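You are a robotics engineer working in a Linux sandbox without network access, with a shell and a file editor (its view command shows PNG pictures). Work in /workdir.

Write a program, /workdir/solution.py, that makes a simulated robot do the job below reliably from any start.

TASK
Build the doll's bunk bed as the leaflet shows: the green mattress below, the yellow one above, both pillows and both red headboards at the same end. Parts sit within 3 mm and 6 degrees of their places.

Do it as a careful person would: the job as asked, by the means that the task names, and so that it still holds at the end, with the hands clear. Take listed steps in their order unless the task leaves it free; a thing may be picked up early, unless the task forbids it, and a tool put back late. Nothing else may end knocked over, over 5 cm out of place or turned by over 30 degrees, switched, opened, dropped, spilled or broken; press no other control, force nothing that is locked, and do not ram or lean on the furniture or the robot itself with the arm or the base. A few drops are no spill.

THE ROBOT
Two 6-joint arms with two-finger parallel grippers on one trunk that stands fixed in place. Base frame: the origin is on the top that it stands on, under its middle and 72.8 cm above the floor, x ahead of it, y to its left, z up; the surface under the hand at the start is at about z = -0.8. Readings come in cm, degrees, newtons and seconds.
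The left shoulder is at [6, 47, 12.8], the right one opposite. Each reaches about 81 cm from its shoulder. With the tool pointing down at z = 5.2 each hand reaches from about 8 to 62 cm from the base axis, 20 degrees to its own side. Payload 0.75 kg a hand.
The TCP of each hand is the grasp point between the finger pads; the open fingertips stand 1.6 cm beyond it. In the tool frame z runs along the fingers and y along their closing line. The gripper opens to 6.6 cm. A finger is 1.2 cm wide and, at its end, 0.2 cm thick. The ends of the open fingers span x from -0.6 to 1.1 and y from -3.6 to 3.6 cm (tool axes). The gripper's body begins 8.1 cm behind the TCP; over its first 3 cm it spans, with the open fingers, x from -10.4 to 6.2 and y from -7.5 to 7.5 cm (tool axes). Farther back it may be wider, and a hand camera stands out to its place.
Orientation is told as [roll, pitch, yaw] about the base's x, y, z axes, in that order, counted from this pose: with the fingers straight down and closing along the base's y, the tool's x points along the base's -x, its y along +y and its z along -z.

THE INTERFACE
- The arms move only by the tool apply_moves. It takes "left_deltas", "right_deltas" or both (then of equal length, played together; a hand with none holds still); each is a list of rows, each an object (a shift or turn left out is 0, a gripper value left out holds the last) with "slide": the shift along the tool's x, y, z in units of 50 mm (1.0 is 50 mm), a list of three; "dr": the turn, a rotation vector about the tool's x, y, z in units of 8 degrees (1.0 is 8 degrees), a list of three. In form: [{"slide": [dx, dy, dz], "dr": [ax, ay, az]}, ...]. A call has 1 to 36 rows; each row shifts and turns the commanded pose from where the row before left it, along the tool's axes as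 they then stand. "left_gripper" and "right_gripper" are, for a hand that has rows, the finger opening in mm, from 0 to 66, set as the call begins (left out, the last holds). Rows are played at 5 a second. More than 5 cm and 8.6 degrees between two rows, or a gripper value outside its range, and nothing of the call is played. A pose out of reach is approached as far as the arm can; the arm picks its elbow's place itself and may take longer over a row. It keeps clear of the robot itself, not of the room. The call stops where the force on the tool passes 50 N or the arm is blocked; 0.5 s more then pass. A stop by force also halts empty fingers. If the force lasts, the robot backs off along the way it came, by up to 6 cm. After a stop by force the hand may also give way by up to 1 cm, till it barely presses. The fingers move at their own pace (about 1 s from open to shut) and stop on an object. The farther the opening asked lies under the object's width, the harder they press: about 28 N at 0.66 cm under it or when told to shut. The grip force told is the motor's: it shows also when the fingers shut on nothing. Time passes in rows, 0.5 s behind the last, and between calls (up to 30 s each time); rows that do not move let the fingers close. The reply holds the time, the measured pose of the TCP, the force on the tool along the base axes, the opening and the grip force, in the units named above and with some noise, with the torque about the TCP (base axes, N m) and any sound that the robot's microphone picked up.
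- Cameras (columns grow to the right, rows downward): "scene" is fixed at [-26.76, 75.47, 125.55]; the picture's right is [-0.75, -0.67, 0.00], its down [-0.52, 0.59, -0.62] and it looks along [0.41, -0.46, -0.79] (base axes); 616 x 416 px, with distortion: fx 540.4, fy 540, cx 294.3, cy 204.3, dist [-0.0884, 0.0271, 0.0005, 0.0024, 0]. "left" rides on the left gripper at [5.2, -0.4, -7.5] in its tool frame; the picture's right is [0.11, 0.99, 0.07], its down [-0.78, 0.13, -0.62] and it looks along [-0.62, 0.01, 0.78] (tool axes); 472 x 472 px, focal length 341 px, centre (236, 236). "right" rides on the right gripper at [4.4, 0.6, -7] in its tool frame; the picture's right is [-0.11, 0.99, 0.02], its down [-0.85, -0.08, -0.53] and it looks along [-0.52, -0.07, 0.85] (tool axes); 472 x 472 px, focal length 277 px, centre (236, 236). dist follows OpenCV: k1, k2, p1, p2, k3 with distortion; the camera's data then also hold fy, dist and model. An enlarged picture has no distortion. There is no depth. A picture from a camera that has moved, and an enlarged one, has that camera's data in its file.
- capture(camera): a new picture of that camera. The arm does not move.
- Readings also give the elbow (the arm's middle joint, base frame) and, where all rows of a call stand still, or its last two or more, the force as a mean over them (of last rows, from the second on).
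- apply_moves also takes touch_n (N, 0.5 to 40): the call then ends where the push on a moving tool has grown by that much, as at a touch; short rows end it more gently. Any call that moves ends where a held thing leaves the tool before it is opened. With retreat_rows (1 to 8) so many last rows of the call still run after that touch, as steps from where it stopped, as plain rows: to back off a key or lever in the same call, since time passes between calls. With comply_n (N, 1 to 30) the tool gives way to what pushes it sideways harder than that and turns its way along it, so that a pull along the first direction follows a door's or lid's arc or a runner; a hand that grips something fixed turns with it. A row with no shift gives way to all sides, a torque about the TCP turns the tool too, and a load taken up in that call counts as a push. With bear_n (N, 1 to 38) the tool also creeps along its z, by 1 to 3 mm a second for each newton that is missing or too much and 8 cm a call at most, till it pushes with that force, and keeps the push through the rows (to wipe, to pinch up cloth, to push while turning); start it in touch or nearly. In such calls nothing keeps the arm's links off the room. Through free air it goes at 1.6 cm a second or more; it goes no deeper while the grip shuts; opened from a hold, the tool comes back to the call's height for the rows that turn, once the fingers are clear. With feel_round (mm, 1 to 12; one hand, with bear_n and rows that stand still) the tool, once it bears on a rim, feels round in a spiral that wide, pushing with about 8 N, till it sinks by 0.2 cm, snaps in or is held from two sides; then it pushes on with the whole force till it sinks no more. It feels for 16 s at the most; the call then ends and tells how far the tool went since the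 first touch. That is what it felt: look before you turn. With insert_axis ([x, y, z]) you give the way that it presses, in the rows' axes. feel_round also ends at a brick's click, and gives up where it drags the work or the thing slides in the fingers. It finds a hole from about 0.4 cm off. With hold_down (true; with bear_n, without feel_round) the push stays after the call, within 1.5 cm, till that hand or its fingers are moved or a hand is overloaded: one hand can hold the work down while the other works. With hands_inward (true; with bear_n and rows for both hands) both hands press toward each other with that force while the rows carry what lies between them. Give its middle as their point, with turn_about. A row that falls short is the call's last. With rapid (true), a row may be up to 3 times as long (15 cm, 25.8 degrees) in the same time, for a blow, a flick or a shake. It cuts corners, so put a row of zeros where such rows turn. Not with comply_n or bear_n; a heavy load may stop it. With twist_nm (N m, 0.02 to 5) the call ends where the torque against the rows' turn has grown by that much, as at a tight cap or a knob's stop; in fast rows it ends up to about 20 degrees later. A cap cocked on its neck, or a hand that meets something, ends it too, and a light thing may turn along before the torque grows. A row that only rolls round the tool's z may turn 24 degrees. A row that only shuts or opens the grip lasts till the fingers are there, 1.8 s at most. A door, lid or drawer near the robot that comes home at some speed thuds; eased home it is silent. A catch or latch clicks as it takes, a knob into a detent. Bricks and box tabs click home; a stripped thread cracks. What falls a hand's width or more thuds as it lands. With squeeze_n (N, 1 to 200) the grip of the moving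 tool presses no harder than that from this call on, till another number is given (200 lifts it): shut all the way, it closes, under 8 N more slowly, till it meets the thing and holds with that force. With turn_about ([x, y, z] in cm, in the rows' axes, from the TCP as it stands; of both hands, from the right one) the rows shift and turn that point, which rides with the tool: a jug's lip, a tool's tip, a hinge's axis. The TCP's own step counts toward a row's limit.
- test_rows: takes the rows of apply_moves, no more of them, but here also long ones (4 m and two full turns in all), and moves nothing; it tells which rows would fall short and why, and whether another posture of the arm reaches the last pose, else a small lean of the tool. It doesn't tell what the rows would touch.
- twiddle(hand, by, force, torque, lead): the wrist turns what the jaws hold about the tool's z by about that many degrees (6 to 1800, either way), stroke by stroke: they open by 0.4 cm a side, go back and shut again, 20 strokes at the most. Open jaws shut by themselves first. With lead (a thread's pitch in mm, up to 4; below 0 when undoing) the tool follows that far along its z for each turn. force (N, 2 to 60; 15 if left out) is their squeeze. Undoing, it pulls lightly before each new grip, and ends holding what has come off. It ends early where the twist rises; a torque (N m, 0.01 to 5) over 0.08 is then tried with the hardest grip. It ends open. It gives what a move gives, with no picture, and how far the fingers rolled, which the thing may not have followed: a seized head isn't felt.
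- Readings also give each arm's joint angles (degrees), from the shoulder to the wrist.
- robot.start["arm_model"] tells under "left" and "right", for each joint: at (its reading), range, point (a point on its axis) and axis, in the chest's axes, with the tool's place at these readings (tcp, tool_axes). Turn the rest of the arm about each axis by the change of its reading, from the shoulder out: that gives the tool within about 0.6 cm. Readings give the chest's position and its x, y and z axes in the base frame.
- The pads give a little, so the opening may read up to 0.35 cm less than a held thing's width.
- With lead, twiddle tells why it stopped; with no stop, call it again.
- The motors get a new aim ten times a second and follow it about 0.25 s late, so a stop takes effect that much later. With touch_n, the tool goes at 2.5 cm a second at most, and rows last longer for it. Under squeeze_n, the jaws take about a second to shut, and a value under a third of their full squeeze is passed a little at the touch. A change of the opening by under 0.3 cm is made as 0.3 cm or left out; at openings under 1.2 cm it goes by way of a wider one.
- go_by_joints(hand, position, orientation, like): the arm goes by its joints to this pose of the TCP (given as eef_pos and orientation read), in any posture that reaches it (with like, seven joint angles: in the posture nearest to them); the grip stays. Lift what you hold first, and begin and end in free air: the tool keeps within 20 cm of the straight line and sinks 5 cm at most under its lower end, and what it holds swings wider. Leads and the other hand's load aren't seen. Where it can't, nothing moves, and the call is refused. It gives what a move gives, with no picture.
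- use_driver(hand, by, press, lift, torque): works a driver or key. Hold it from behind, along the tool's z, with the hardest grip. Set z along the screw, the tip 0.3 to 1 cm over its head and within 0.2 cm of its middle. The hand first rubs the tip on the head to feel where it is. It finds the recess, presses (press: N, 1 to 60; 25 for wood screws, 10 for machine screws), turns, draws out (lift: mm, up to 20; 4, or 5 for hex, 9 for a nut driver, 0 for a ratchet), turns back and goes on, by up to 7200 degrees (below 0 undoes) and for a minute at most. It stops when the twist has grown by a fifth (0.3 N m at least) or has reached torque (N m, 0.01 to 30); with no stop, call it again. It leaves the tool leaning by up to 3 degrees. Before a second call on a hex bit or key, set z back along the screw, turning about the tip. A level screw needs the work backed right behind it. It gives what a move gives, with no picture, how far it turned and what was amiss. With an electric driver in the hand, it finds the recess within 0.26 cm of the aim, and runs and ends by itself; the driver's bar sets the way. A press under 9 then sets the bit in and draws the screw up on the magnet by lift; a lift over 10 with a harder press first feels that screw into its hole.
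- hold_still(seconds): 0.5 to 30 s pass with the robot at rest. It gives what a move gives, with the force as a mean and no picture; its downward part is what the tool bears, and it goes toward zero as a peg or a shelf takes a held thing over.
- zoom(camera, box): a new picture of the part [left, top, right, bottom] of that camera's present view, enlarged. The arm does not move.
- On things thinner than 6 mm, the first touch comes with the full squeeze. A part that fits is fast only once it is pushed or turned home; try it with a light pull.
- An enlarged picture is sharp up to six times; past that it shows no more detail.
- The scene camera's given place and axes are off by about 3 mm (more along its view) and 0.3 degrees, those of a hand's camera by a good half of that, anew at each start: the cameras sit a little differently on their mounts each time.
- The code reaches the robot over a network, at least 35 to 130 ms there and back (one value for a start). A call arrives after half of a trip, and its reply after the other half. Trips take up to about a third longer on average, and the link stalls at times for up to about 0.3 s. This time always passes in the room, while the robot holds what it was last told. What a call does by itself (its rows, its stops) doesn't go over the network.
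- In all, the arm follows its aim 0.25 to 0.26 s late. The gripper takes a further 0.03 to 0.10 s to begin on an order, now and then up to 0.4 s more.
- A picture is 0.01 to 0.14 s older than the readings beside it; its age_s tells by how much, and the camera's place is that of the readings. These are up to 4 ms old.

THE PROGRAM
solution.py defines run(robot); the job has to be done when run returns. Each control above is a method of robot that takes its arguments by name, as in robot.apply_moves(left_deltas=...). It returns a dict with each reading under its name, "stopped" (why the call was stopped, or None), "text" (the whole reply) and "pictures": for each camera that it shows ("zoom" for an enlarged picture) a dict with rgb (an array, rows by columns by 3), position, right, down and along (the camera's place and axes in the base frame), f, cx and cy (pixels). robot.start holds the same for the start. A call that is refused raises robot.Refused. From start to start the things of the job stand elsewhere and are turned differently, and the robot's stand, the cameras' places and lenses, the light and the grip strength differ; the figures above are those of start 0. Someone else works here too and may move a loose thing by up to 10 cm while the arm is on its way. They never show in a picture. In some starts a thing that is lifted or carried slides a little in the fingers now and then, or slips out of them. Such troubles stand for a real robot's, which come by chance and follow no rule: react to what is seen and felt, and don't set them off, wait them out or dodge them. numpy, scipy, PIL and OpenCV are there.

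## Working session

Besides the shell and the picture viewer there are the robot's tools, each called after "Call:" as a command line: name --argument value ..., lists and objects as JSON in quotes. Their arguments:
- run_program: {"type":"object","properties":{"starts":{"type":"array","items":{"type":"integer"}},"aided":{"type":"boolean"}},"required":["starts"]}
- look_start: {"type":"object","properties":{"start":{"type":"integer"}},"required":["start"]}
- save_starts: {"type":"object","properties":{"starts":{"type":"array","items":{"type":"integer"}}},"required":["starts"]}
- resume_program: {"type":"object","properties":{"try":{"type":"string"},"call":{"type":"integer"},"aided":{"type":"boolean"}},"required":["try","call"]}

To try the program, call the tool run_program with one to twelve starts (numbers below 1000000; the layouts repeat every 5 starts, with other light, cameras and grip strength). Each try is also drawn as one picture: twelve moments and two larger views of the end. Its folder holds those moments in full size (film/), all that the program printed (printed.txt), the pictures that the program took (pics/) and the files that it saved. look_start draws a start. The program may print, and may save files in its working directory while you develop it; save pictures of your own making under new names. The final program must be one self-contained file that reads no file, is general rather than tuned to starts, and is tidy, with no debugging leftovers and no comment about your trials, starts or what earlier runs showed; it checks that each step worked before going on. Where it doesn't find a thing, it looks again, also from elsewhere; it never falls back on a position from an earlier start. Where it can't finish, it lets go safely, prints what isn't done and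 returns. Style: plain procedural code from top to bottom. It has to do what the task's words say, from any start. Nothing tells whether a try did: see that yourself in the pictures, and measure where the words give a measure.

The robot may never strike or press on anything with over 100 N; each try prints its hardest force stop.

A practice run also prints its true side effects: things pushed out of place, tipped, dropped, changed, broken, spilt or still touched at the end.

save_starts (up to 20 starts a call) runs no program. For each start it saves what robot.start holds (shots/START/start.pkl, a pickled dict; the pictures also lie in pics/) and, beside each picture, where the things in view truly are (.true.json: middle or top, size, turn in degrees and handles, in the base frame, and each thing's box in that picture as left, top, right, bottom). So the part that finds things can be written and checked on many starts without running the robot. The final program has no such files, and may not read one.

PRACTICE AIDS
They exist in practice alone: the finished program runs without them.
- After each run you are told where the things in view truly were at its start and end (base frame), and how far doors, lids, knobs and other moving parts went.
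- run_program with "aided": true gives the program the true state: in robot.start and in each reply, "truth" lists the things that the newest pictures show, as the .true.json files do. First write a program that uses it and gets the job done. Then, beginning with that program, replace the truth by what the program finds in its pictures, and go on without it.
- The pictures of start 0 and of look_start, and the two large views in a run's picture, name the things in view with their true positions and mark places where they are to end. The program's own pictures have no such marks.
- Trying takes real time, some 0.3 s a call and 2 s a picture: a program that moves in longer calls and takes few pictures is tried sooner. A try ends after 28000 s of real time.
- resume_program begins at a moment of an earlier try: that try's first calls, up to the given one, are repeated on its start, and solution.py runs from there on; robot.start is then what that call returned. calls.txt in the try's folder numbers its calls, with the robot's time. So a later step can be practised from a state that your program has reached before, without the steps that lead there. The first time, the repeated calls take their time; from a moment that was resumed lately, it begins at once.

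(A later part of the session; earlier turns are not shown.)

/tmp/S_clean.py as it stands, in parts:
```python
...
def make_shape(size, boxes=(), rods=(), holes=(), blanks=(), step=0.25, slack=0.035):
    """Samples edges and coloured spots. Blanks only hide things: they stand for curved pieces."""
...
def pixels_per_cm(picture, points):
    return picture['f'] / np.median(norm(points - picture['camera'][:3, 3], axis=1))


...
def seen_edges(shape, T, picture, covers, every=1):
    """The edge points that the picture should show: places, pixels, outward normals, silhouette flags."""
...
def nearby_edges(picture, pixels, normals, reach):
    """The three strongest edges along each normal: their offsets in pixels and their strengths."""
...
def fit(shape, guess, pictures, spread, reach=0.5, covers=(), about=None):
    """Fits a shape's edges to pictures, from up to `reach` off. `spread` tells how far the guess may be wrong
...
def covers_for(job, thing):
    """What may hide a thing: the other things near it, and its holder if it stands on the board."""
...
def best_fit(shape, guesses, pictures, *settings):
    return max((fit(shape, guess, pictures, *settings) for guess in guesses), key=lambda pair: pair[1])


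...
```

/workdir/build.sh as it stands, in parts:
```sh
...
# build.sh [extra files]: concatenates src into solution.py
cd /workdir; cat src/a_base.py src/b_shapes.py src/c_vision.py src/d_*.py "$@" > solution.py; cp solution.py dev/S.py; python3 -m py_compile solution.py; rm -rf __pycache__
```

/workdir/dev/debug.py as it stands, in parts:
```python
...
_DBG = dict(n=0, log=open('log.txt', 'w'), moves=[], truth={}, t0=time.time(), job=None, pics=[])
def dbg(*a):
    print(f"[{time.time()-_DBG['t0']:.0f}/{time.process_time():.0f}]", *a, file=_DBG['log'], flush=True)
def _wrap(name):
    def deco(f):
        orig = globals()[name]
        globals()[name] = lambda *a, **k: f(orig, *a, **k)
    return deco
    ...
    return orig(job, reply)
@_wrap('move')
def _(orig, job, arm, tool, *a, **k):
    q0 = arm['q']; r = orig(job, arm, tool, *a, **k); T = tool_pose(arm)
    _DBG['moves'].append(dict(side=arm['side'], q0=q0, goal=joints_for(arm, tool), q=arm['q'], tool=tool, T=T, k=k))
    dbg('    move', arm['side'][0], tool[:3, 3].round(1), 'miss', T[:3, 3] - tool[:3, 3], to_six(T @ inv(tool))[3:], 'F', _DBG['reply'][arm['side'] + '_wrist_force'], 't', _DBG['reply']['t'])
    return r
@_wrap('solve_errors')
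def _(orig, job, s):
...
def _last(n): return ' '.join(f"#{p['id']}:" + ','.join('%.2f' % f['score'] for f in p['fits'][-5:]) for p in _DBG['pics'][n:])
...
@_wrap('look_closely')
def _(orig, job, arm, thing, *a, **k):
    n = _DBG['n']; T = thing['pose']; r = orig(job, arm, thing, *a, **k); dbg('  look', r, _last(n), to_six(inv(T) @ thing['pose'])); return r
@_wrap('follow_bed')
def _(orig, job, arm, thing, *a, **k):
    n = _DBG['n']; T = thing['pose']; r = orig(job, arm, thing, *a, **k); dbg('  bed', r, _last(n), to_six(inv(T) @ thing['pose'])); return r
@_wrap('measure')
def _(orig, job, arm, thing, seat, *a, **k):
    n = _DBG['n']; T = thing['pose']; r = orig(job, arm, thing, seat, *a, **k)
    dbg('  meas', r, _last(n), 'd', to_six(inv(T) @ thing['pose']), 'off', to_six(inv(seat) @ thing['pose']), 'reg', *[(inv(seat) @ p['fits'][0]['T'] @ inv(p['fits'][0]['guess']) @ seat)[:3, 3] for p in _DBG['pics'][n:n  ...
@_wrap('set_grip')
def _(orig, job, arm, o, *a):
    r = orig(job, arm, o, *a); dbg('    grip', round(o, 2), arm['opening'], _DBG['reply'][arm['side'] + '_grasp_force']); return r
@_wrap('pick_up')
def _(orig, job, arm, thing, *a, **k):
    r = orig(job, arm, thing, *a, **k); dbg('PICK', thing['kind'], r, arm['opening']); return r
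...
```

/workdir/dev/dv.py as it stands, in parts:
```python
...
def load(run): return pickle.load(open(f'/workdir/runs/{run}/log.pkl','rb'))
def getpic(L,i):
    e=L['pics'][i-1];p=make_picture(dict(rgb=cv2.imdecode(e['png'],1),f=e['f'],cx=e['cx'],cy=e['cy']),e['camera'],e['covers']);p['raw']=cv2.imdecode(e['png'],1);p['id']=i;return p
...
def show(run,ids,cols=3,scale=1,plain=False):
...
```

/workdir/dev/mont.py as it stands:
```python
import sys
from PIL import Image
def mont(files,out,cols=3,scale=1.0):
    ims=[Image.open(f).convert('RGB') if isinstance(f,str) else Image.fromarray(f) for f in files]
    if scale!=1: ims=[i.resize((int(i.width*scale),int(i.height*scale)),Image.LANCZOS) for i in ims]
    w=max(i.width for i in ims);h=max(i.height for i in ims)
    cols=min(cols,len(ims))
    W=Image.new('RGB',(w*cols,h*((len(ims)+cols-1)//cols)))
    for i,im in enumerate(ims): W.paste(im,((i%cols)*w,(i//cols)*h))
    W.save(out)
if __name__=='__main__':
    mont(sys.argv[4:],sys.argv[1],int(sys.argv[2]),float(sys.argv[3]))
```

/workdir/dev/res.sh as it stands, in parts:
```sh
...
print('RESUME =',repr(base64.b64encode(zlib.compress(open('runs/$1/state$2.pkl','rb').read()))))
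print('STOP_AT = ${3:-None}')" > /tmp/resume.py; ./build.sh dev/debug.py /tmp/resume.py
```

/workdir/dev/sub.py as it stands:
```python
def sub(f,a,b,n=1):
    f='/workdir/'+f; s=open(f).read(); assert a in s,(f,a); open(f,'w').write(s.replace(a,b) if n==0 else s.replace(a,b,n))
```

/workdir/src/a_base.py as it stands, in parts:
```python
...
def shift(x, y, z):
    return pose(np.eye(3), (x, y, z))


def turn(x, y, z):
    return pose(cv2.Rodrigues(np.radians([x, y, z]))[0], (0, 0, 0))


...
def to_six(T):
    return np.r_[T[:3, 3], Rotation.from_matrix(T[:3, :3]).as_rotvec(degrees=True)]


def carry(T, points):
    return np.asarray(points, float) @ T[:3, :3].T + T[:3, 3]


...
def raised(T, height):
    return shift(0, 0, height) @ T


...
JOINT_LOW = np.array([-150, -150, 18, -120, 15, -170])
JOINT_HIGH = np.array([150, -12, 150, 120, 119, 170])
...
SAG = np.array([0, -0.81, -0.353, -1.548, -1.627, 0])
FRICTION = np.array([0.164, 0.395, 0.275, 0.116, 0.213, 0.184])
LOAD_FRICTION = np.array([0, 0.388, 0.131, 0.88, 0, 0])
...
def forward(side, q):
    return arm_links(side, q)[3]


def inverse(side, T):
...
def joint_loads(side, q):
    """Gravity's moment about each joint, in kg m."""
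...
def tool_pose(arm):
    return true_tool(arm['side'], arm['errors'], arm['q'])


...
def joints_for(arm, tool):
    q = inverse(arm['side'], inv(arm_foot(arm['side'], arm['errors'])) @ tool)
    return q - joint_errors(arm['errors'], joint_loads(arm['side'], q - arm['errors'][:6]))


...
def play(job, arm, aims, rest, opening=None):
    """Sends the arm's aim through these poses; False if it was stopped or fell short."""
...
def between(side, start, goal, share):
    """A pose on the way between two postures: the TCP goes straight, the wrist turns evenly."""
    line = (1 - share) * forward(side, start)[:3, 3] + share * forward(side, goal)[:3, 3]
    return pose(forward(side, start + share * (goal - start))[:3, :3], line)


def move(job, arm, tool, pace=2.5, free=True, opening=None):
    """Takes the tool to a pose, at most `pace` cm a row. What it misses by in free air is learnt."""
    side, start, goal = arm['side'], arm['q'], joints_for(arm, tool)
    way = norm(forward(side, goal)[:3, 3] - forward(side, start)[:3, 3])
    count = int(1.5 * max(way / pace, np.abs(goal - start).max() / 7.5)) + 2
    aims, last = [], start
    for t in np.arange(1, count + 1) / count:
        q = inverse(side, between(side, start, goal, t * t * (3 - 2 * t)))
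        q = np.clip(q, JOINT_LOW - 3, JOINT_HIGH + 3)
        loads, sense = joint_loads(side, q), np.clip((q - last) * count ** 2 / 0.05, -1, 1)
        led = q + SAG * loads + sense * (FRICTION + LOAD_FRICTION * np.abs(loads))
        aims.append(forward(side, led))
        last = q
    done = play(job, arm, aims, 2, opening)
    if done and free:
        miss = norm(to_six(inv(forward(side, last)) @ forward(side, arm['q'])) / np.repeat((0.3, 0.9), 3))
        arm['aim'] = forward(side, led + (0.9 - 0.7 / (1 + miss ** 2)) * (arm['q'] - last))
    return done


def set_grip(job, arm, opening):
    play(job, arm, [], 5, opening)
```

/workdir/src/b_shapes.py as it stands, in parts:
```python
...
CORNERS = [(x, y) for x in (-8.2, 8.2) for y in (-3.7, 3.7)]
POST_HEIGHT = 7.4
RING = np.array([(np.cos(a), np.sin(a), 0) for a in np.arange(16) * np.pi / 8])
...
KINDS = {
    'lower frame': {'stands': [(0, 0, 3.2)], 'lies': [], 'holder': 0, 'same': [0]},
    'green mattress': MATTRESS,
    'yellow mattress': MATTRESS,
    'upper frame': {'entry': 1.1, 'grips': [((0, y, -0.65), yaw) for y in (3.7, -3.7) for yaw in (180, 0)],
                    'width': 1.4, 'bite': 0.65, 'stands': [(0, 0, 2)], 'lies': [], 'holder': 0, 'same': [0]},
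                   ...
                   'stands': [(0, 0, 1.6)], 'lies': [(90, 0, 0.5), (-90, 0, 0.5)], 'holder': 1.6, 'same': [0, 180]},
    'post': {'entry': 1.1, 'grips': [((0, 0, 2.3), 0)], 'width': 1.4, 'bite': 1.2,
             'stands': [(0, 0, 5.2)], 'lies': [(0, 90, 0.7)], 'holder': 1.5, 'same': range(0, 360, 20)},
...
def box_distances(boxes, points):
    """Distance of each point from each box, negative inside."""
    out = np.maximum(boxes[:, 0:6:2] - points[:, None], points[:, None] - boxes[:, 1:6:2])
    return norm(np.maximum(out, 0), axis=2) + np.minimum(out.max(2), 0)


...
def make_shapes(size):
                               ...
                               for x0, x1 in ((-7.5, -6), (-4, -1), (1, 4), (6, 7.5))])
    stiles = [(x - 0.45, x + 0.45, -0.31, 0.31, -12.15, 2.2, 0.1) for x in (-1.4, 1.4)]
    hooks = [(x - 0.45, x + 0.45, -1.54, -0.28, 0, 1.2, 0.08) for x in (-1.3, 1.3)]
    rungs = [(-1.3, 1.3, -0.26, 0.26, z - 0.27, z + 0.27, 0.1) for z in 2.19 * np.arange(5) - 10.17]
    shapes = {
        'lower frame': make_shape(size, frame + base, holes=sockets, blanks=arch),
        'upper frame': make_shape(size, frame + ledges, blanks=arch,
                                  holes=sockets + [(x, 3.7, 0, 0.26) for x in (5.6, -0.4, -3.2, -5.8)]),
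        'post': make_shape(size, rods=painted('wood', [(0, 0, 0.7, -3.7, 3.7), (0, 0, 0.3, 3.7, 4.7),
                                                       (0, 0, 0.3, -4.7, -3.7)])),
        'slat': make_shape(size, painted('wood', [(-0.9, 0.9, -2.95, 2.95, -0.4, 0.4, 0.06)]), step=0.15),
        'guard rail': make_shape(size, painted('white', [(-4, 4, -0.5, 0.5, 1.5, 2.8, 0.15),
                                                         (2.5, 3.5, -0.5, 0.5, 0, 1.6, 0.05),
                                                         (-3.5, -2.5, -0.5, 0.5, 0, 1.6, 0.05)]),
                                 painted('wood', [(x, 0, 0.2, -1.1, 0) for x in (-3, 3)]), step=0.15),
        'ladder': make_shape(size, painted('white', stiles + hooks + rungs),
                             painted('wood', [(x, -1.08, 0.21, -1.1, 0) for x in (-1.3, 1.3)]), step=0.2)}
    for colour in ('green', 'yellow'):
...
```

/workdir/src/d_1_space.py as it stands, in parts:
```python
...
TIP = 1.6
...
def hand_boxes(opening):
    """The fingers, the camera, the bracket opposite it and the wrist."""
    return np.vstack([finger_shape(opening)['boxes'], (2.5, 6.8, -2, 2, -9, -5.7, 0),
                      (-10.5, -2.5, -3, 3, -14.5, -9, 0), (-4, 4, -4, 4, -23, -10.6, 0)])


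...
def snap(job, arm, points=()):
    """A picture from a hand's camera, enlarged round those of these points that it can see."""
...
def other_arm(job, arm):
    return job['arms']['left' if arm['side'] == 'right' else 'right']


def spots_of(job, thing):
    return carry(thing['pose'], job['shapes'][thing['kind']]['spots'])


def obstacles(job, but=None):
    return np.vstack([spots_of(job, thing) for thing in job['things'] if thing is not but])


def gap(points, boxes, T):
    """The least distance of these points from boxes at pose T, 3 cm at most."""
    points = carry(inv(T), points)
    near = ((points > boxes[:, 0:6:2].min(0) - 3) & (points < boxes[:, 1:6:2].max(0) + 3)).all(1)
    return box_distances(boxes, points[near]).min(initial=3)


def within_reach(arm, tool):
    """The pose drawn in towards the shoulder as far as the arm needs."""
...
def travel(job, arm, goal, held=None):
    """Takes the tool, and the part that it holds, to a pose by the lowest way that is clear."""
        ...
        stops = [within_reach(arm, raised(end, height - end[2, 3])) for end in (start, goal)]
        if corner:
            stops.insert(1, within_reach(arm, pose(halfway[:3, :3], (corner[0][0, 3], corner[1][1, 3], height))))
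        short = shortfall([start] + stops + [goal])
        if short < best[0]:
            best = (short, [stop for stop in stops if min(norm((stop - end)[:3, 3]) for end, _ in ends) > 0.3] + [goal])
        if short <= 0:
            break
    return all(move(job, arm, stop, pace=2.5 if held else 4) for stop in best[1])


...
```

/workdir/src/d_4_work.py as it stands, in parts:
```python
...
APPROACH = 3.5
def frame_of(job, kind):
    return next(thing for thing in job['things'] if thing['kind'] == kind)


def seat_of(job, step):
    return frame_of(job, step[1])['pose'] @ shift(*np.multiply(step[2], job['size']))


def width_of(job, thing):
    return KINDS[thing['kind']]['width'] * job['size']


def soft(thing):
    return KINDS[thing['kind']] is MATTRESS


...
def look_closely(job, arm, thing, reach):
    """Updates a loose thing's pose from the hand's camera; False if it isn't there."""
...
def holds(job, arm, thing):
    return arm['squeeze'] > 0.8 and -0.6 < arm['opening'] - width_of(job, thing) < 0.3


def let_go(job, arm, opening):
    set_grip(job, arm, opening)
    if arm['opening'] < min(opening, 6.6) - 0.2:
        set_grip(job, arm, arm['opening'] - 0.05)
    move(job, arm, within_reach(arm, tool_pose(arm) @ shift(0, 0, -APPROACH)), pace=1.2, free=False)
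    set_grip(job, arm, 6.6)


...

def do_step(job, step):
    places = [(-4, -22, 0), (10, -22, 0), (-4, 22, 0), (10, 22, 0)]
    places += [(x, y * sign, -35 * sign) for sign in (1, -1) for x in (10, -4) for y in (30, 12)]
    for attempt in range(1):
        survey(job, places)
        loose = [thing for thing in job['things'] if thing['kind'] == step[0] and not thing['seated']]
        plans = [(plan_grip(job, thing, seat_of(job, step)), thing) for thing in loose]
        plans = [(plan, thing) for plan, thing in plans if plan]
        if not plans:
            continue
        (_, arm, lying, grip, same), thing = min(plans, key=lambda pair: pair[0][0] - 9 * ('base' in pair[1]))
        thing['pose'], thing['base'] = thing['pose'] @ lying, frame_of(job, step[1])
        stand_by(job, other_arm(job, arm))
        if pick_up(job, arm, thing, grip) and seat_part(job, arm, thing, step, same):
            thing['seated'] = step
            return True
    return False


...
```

View /workdir/pics/m.png

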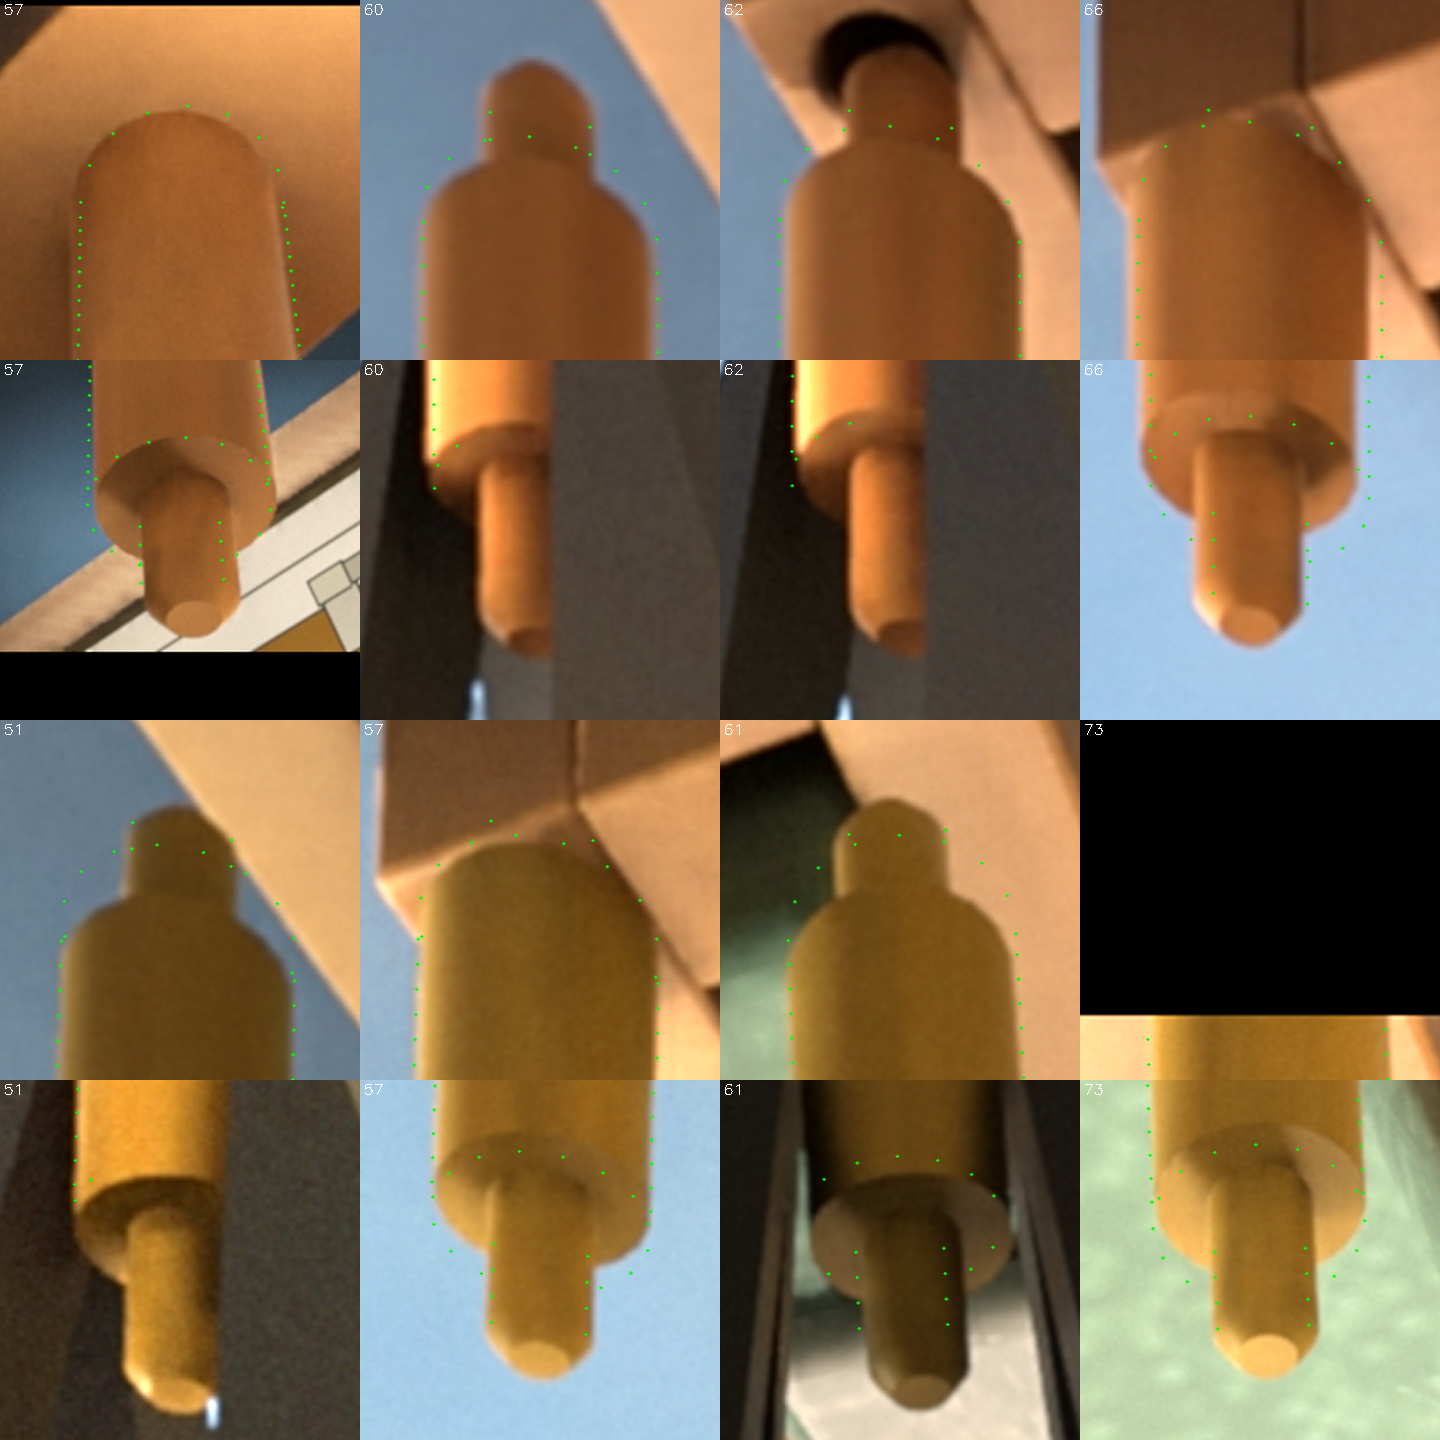

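```bash
cd /workdir && cat > dev/tune.py <<'E'
from dv import *
def cases(runs,test):
    out=[]
    for run in runs:
        L=load(run);seen=set()
        for e in L['pics']:
            for f in e['fits'][-1:]:
                if tuple(f['ids']) not in seen and test(f,L):
                    seen.add(tuple(f['ids']));ps=[]
                    for i in f['ids']:
                        p=getpic(L,i);c=L['pics'][i-1]['fits'][-1]['camera'];ch=c@inv(p['camera']);p['camera']=c;p['covers']=[(a,ch@b) for a,b in p['covers']];ps.append(p)
                    out.append((L['job']['size'],f,ps))
    return out
def cost(maker,P,cs):
    tot=0;sh={};sc=[]
    for s,f,ps in cs:
        if s not in sh: sh[s]=maker(s,P)
        T,score=fit(sh[s],f['T'],ps,(.3,.3,.3,2,2,2),0.15,f['covers']);sc.append(score);v=[]
        for p in ps:
            pts,px,n,rim=seen_edges(sh[s],T,p,f['covers'])
            if len(pts)<6: continue
            k=pixels_per_cm(p,pts);o,st=nearby_edges(p,px,n,int(.2*k)+2);d=np.where(st>3,np.abs(o)/k,1).min(1);v.extend(np.minimum(d,.15))
        tot+=np.mean(v)
    return tot/len(cs),np.mean(sc)
def tune(maker,P,cs,steps=(.1,.05,.02)):
    best=cost(maker,P,cs);print(len(cs),best)
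    for st in steps:
        for k in P:
            for sg in(1,-1):
                while True:
                    Q=dict(P);Q[k]=round(P[k]+sg*st,3);c=cost(maker,Q,cs)
                    if c[0]<best[0]-1e-5: best,P=c,Q
                    else: break
        print(best,P,flush=True)
    return P
E
cat > dev/t1.py <<'E'
from tune import *
for r in('015_start1','015_start2','013_start1'):
    L=load(r);d={}
    for n,i,k,tr in L['extra']:
        for t in tr: d[t['name']+(str(round(t['centre'][1]/3)) if 'post' in t['name'] else '')]=t
    print([t for t in L['truth'] if 'green' in t['name']])
    for k in d:
        if 'green' in k or 'lower' in k or 'post-' in k: print(d[k])
cs=cases(['015_start1','015_start2'],lambda f,L:len(f['ids'])==2 and len(f['shape']['rods'])==3)
mk=lambda s,P:make_shape(s,rods=[('wood',(0,0,P['R'],-P['h'],P['h'])),('wood',(0,0,P['r'],P['h'],P['h']+1)),('wood',(0,0,P['r'],-P['h']-1,-P['h']))])
tune(mk,dict(R=.7,h=3.6,r=.33),cs)
E
cd dev && python3 t1.py
```

```text
[{'name': 'green mattress', 'centre': [22.1, 21.8, 1.5], 'size': [14.1, 5.5, 2.6], 'yaw': -95.0, 'tilt': 0, 'foot_top_z': [0.2, 2.8]}]
{'name': 'green mattress', 'centre': [24.1, -0.7, 3.9], 'size': [14.1, 5.5, 2.6], 'yaw': -94.0, 'tilt': 0, 'foot_top_z': [2.5, 5.4]}
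{'name': 'lower bunk frame', 'centre': [24.1, -1.0, 3.1], 'size': [17.2, 8.5, 5.8], 'yaw': -94.0, 'tilt': 0, 'foot_top_z': [0.2, 6.0]}
{'name': 'bed post', 'centre': [27.1, -9.2, 6.8], 'size': [1.4, 1.3, 9.3], 'yaw': -23.0, 'tilt': 0, 'foot_top_z': [2.1, 11.4]}
[{'name': 'green mattress', 'centre': [21.1, 24.4, 1.7], 'size': [14.3, 5.6, 2.6], 'yaw': -90.0, 'tilt': 0, 'foot_top_z': [0.4, 3.1]}]
{'name': 'green mattress', 'centre': [24.8, 1.5, 4.1], 'size': [14.3, 5.6, 2.6], 'yaw': -90.0, 'tilt': 0, 'foot_top_z': [2.8, 5.4]}
{'name': 'lower bunk frame', 'centre': [24.9, 1.3, 3.4], 'size': [17.5, 8.6, 5.9], 'yaw': -90.0, 'tilt': 0, 'foot_top_z': [0.4, 6.3]}
{'name': 'bed post', 'centre': [21.3, -6.7, 7.1], 'size': [1.4, 1.3, 9.4], 'yaw': -42.0, 'tilt': 0, 'foot_top_z': [2.4, 11.8]}
[{'name': 'green mattress', 'centre': [22.1, 21.8, 1.5], 'size': [14.1, 5.5, 2.6], 'yaw': -95.0, 'tilt': 0, 'foot_top_z': [0.2, 2.8]}]
{'name': 'green mattress', 'centre': [24.0, -1.2, 3.8], 'size': [14.1, 5.5, 2.6], 'yaw': -95.0, 'tilt': 0, 'foot_top_z': [2.5, 5.1]}
{'name': 'lower bunk frame', 'centre': [24.1, -1.1, 3.1], 'size': [17.2, 8.5, 5.8], 'yaw': -95.0, 'tilt': 0, 'foot_top_z': [0.2, 6.0]}
15 (np.float64(0.021382226560231806), np.float64(0.8106828535195784))
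(np.float64(0.021382226560231806), np.float64(0.8106828535195784)) {'R': 0.7, 'h': 3.6, 'r': 0.33}
(np.float64(0.021382226560231806), np.float64(0.8106828535195784)) {'R': 0.7, 'h': 3.6, 'r': 0.33}
(np.float64(0.02107216291854579), np.float64(0.8068855535440566)) {'R': 0.7, 'h': 3.58, 'r': 0.35}
```

```bash
cd /workdir && python3 - <<'E'
import sys; sys.path.insert(0,'dev')
from sub import sub
sub('src/b_shapes.py',"POST_HEIGHT = 7.4","POST_HEIGHT = 7.2")
sub('src/b_shapes.py',"""[(0, 0, 0.7, -3.7, 3.7), (0, 0, 0.3, 3.7, 4.7),
                                                       (0, 0, 0.3, -4.7, -3.7)]""","""[(0, 0, 0.7, -3.6, 3.6), (0, 0, 0.34, 3.6, 4.7),
                                                       (0, 0, 0.34, -4.7, -3.6)]""")
sub('src/b_shapes.py',"'post': {'entry': 1.1","'post': {'entry': 1.2")
sub('src/b_shapes.py',"'upper frame': {'entry': 1.1","'upper frame': {'entry': 1.2")
s=open('src/a_base.py').read()
a=s.index('def move(');b=s.index('def set_grip')
s=s[:a]+'''def move(job, arm, *tools, pace=2.5, free=True, opening=None):
    """Takes the tool through these poses, at most `pace` cm a row. What it misses by in free air is learnt."""
    side, aims, last = arm['side'], [], arm['q']
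    for tool in tools:
        start, goal = last, joints_for(arm, tool)
        way = norm(forward(side, goal)[:3, 3] - forward(side, start)[:3, 3])
        count = int(1.5 * max(way / pace, np.abs(goal - start).max() / 7.5)) + 2
        for t in np.arange(1, count + 1) / count:
            q = inverse(side, between(side, start, goal, t * t * (3 - 2 * t)))
            q = np.clip(q, JOINT_LOW - 3, JOINT_HIGH + 3)
            loads, sense = joint_loads(side, q), np.clip((q - last) * count ** 2 / 0.05, -1, 1)
            led = q + SAG * loads + sense * (FRICTION + LOAD_FRICTION * np.abs(loads))
            aims.append(forward(side, led))
            last = q
    done = play(job, arm, aims, 2, opening)
    if done and free:
        miss = norm(to_six(inv(forward(side, last)) @ forward(side, arm['q'])) / np.repeat((0.3, 0.9), 3))
        arm['aim'] = forward(side, led + (0.9 - 0.7 / (1 + miss ** 2)) * (arm['q'] - last))
    return done


'''+s[b:]
open('src/a_base.py','w').write(s)
sub('src/d_1_space.py',"return all(move(job, arm, stop, pace=2.5 if held else 4) for stop in best[1])","return move(job, arm, *best[1], pace=2.5 if held else 4)")
s=open('src/d_4_work.py').read()
a=s.index('def let_go(');b=s.index('def do_step')
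s=s[:a]+'''def open_wide(job, arm):
    """Opens the fingers as far as there is room, so that they hide little from the camera."""
    for opening in (6.6, 5.5, 4.5, 3.5):
        if opening > arm['opening'] + 0.4 and gap(obstacles(job), hand_boxes(opening), tool_pose(arm)) > 0.5:
            set_grip(job, arm, opening)


def let_go(job, arm, opening):
    set_grip(job, arm, opening)
    if arm['opening'] < min(opening, 6.6) - 0.2:
        set_grip(job, arm, arm['opening'] - 0.05)
    move(job, arm, within_reach(arm, tool_pose(arm) @ shift(0, 0, -APPROACH)), pace=1.2, free=False)
    open_wide(job, arm)


def pick_up(job, arm, thing, grip):
    """True once the thing hangs in the fingers. A thing that is no longer there is forgotten."""
    if not travel(job, arm, thing['pose'] @ grip @ shift(0, 0, -APPROACH)):
        return False
    open_wide(job, arm)
    if not look_closely(job, arm, thing, 0.6):
        job['things'] = [other for other in job['things'] if other is not thing]
        return False
    move(job, arm, thing['pose'] @ grip @ shift(0, 0, -2.5), opening=width_of(job, thing) + 1.6)
    for _ in range(3):
        move(job, arm, thing['pose'] @ grip, pace=0.8)
        if norm((tool_pose(arm) - thing['pose'] @ grip)[:3, 3]) < 0.17:
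            break
    set_grip(job, arm, width_of(job, thing) - 0.25 if soft(thing) else 0)
    if not holds(job, arm, thing):
        let_go(job, arm, max(arm['opening'], width_of(job, thing)) + 1.6)
        return False
    thing['grip'] = inv(thing['pose']) @ tool_pose(arm)
    up = thing['pose'][:3, 2] if thing['pose'][2, 2] > 0.99 else np.array([0, 0, 1])
    move(job, arm, shift(*APPROACH * up) @ tool_pose(arm), pace=0.8)
    return True


# ---------------------------------------------------------------- seating


def follow_bed(job, base, picture, about):
    """Takes over a small shift of the bed from a picture; False if the frame isn't there."""
    T, score = fit(job['shapes'][base['kind']], base['pose'], [picture], (0.3, 0.3, 0.01, 0.02, 0.02, 1), 0.5,
                   covers_for(job, base), about)
    if score > 0.55:
        change = T @ inv(base['pose'])
        for thing in job['things']:
            if thing['seated']:
                thing['pose'] = change @ thing['pose']
    return score > 0.55


def two_views(job, arm, thing, step):
    """Pictures of a part and its seat from both hands, made to agree by the frame that both show."""
    shape, base, seat = job['shapes'][thing['kind']], frame_of(job, step[1]), seat_of(job, step)
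    around = spots_of(job, base)
    around = around[box_distances(shape['bounds'], carry(inv(seat), around)).min(1) < 4]
    near, far = (snap(job, each, np.vstack([spots_of(job, thing), carry(seat, shape['spots']), around]))
                 for each in (arm, other_arm(job, arm)))
    follow_bed(job, base, far, seat)
    T, score = fit(job['shapes'][base['kind']], base['pose'], [near], (0.1, 0.1, 0.05, 0.1, 0.1, 0.3), 0.3,
                   covers_for(job, base), seat)
    if score > 0.4:
        change = base['pose'] @ inv(T)
        near['camera'] = change @ near['camera']
        near['covers'] = [(fingers, change @ tool) for fingers, tool in near['covers']]
    return [near, far]


def measure_grip(job, arm, thing, step):
    """Sees how the part sits in the fingers; False if it isn't in them."""
    if not holds(job, arm, thing):
        return False
    thing['pose'] = tool_pose(arm) @ inv(thing['grip'])
    pictures, tool = two_views(job, arm, thing, step), tool_pose(arm)
    shape, covers = job['shapes'][thing['kind']], covers_for(job, thing)
    T, score = fit(shape, thing['pose'], pictures, (0.3, 0.15, 0.3, 1.5, 4, 1.5), 0.35, covers, tool)
    if score < 0.6:
        slides = [tool @ shift(x, 0, z) @ turn(0, swing, 0) @ inv(thing['grip'])
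                  for x, z, swing in product((-0.6, 0, 0.6), (-0.5, 0, 0.6), (-16, -8, 0, 8, 16))]
        T, score = best_fit(shape, [T] + slides, pictures, (0.5, 0.15, 0.5, 1.5, 8, 1.5), 0.5, covers, tool)
    if score > 0.5:
        thing['pose'], thing['grip'] = T, inv(T) @ tool
        if soft(thing):
            thing['grip'][2, 3] = max(thing['grip'][2, 3], TIP + 1.2)
    return score > 0.5


def off_seat(job, thing, seat):
    """How far a part is from its seat: its middle sideways, and its highest spot upwards."""
    shape, T = job['shapes'][thing['kind']], inv(seat) @ thing['pose']
    return (norm((carry(T, shape['middle']) - shape['middle'])[:2]),
            (carry(T, shape['spots']) - shape['spots'])[:, 2].max())


def seat_part(job, arm, thing, step, same):
    """Carries the held part to its seat, lowers it in and lets go; True if it then sits there."""
    def over_seat(height):
        return raised(seat_of(job, step) @ same, height) @ thing['grip']

    entry, base = KINDS[thing['kind']]['entry'] * job['size'], frame_of(job, step[1])
    follow_bed(job, base, snap(job, other_arm(job, arm), spots_of(job, base)), base['pose'])
    travel(job, arm, over_seat(entry + 1.5), thing)
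    for _ in range(6):
        measure_grip(job, arm, thing, step)
        move(job, arm, over_seat(entry + 0.7), pace=0.6)
        measure_grip(job, arm, thing, step)
        move(job, arm, over_seat(entry + 0.25), over_seat(-0.2), pace=0.35, free=False)
        if not measure_grip(job, arm, thing, step):
            break
        if off_seat(job, thing, seat_of(job, step) @ same)[1] < (1.0 if soft(thing) else 0.2):
            break
        move(job, arm, over_seat(entry + 1.2), pace=0.6)
    let_go(job, arm, width_of(job, thing) + 0.7)
    guesses = [thing['pose'], seat_of(job, step) @ same]
    T, score = best_fit(job['shapes'][thing['kind']], guesses, two_views(job, arm, thing, step),
                        (0.3, 0.3, 0.3, 2, 2, 2), 0.5, covers_for(job, thing))
    if score < 0.5:
        return False
    thing['pose'] = T
    aside, above = off_seat(job, thing, seat_of(job, step) @ same)
    return aside < 0.25 and above < 0.2


'''+s[b:]
s=s.replace("thing['pose'], thing['base'] = thing['pose'] @ lying, frame_of(job, step[1])","thing['pose'] = thing['pose'] @ lying").replace("('base' in pair[1])","('grip' in pair[1])")
open('src/d_4_work.py','w').write(s)
s=open('dev/debug.py').read()
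a=s.index("@_wrap('move')");b=s.index("@_wrap('solve_errors')")
s=s[:a]+'''@_wrap('move')
def _(orig, job, arm, *tools, **k):
    q0 = arm['q']; r = orig(job, arm, *tools, **k); T = tool_pose(arm); tool = tools[-1]
    _DBG['moves'].append(dict(side=arm['side'], q0=q0, goals=[joints_for(arm, t) for t in tools], q=arm['q'], tool=tool, T=T, k=k))
    dbg('    move', arm['side'][0], *[t[:3, 3].round(1) for t in tools], 'miss', T[:3, 3] - tool[:3, 3], to_six(T @ inv(tool))[3:].round(1), 'F', _DBG['reply'][arm['side'] + '_wrist_force'], 't', _DBG['reply']['t'])
    return r
'''+s[b:]
a=s.index("@_wrap('follow_bed')");b=s.index("@_wrap('set_grip')")
s=s[:a]+'''@_wrap('follow_bed')
def _(orig, job, thing, picture, about):
    T = thing['pose']; r = orig(job, thing, picture, about); d = to_six(inv(about) @ thing['pose'] @ inv(T) @ about)
    if not r or norm(d[:3]) > 0.06: dbg('  bed', r, _last(picture['id'] - 1), d[[0, 1, 5]])
    return r
def _off(job, thing, step):
    return min((to_six(inv(seat_of(job, step)) @ thing['pose'] @ turn(0, 0, a)) for a in KINDS[thing['kind']]['same']), key=lambda s: abs(s[5]))
@_wrap('measure_grip')
def _(orig, job, arm, thing, step):
    n = _DBG['n']; G = thing['grip']; r = orig(job, arm, thing, step); seat = seat_of(job, step); ps = _DBG['pics'][n:]
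    dbg('  meas', r, arm['opening'], *[f"#{p['id']}:{p['fits'][0]['score']:.2f}" for p in ps], *[f"n{len(p['fits'])-1}:{max(f['score'] for f in p['fits'][1:]):.2f}" for p in ps[:1]], 'd', to_six(inv(thing['grip']) @ G), 'off', _off(job, thing, step), 'reg', *[(inv(seat) @ p['fits'][0]['T'] @ inv(p['fits'][0]['guess']) @ seat)[:3, 3] for p in ps[:1]]); return r
'''+s[b:]
s=s.replace("""def _(orig, job, arm, thing, *a, **k):
    r = orig(job, arm, thing, *a, **k); dbg('SEAT', thing['kind'], r); return r""","""def _(orig, job, arm, thing, step, *a, **k):
    r = orig(job, arm, thing, step, *a, **k); dbg('SEAT', thing['kind'], r, _last(_DBG['n'] - 2), _off(job, thing, step)); return r""")
s=s.replace("def dbg(*a):\n    print(","def dbg(*a):\n    a = ['[' + ' '.join('%g' % (round(float(v), 2) + 0) for v in x) + ']' if isinstance(x, np.ndarray) and x.ndim == 1 else x for x in a]\n    print(")
open('dev/debug.py','w').write(s)
E
./build.sh dev/debug.py
```

```text
(no output)
```

Call:
run_program --starts '[1,2]' --aided true

```text
start 1: the program ran to its end; ended at 371 s after 185 calls; force stops 0; side effects: none; picture: runs/016_start1/film.png
truly, at the start (base frame, cm): bed post middle [42.7, 25.9, 5.2], turned -1.0 degrees; bed post middle [42.4, 22.1, 5.2], turned 104.0 degrees; bed post middle [42.1, 18.2, 5.2], turned -67.0 degrees; bed post middle [41.8, 14.4, 5.2], turned -43.0 degrees; upper bunk frame middle [33.8, 21.0, 2.5], turned 84.0 degrees; bed slat middle [19.5, -16.7, 1.3], turned -95.0 degrees; bed slat middle [19.1, -21.5, 1.3], turned 85.0 degrees; bed slat middle [18.7, -26.3, 1.3], turned 85.0 degrees; green mattress middle [22.1, 21.8, 1.5], turned -95.0 degrees; yellow mattress middle [21.5, -34.8, 1.5], turned -5.0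 degrees; guard rail middle [32.7, -21.2, 2.5], turned 85.0 degrees; bunk ladder middle [32.7, -33.3, 7.4], turned -95.0 degrees; lower bunk frame middle [24.1, -1.1, 3.1], turned -95.0 degrees; blue work board middle [31.4, -1.7, 0.8], turned -95.0 degrees; leaflet middle [61.0, 34.6, 12.6], turned -95.0 degrees
truly, at the end (base frame, cm): bed post middle [26.9, -9.2, 6.8], turned -43.0 degrees; bed post middle [19.8, -8.8, 6.8], turned 57.0 degrees; bed post middle [27.8, 6.6, 6.8], turned -74.0 degrees; bed post middle [20.7, 7.0, 6.8], turned -77.0 degrees; upper bunk frame middle [34.0, 21.0, 2.5], turned 85.0 degrees; bed slat middle [19.5, -16.7, 1.3], turned -95.0 degrees; bed slat middle [19.1, -21.5, 1.3], turned 85.0 degrees; bed slat middle [18.7, -26.3, 1.3], turned 85.0 degrees; green mattress middle [23.9, -1.2, 3.8], turned -94.0 degrees; yellow mattress middle [21.5, -34.8, 1.5], turned -5.0 degrees; guard rail middle [32.7, -21.2, 2.5], turned 85.0 degrees; bunk ladder middle [32.7, -33.3, 7.4], turned -95.0 degrees; lower bunk frame middle [23.8, -1.1, 3.1], turned -93.0 degrees; blue work board middle [31.4, -1.7, 0.8], turned -95.0 degrees
truly, parts that move: toy till eight key slides from 0 (shut) to 3 (open) mm: -0 at the start, -0 to -0 on the way, -0 at the end
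Not done: upper frame

start 2: the program ran to its end; ended at 478 s after 275 calls; force stops 0; side effects: none; picture: runs/016_start2/film.png
truly, at the start (base frame, cm): bed post middle [41.7, 30.2, 5.5], turned -162.0 degrees; bed post middle [41.7, 26.3, 5.5], turned 8.0 degrees; bed post middle [41.7, 22.4, 5.5], turned 38.0 degrees; bed post middle [41.7, 18.5, 5.5], turned -100.0 degrees; upper bunk frame middle [33.2, 25.0, 2.8], turned 82.0 degrees; bed slat middle [21.5, -14.9, 1.5], turned 90.0 degrees; bed slat middle [21.5, -19.8, 1.5], turned 139.0 degrees; bed slat middle [21.5, -24.7, 1.5], turned -90.0 degrees; green mattress middle [21.1, 24.4, 1.7], turned -90.0 degrees; yellow mattress middle [24.9, -33.0, 1.7], turned 0.0 degrees; guard rail middle [35.3, -18.3, 2.8], turned 91.0 degrees; bunk ladder middle [36.1, -30.6, 7.7], turned -90.0 degrees; lower bunk frame middle [25.0, 1.3, 3.4], turned -90.0 degrees; blue work board middle [32.3, 1.3, 1.0], turned -90.0 degrees; leaflet middle [59.1, 39.8, 12.8], turned -90.0 degrees
truly, at the end (base frame, cm): bed post middle [28.5, -6.9, 7.1], turned 144.0 degrees; bed post middle [21.3, -6.8, 7.1], turned -43.0 degrees; bed post middle [21.4, 9.3, 7.1], turned 6.0 degrees; bed post middle [28.7, 9.3, 7.1], turned -126.0 degrees; upper bunk frame middle [24.8, 0.8, 14.1], turned -91.0 degrees; bed slat middle [21.5, -14.9, 1.5], turned 90.0 degrees; bed slat middle [21.5, -19.8, 1.5], turned 139.0 degrees; bed slat middle [21.5, -24.7, 1.5], turned -90.0 degrees; green mattress middle [24.9, 1.1, 4.1], turned -91.0 degrees; yellow mattress middle [24.9, -33.0, 1.7], turned 0.0 degrees; guard rail middle [35.3, -18.3, 2.8], turned 91.0 degrees; bunk ladder middle [36.1,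 -30.6, 7.7], turned -90.0 degrees; lower bunk frame middle [25.0, 1.2, 3.4], turned -91.0 degrees; blue work board middle [32.3, 1.3, 1.0], turned -90.0 degrees
truly, parts that move: toy till total key slides from 0 (shut) to 3 (open) mm: -0 at the start, -0 to -0 on the way, -0 at the end
Not done: upper frame
```

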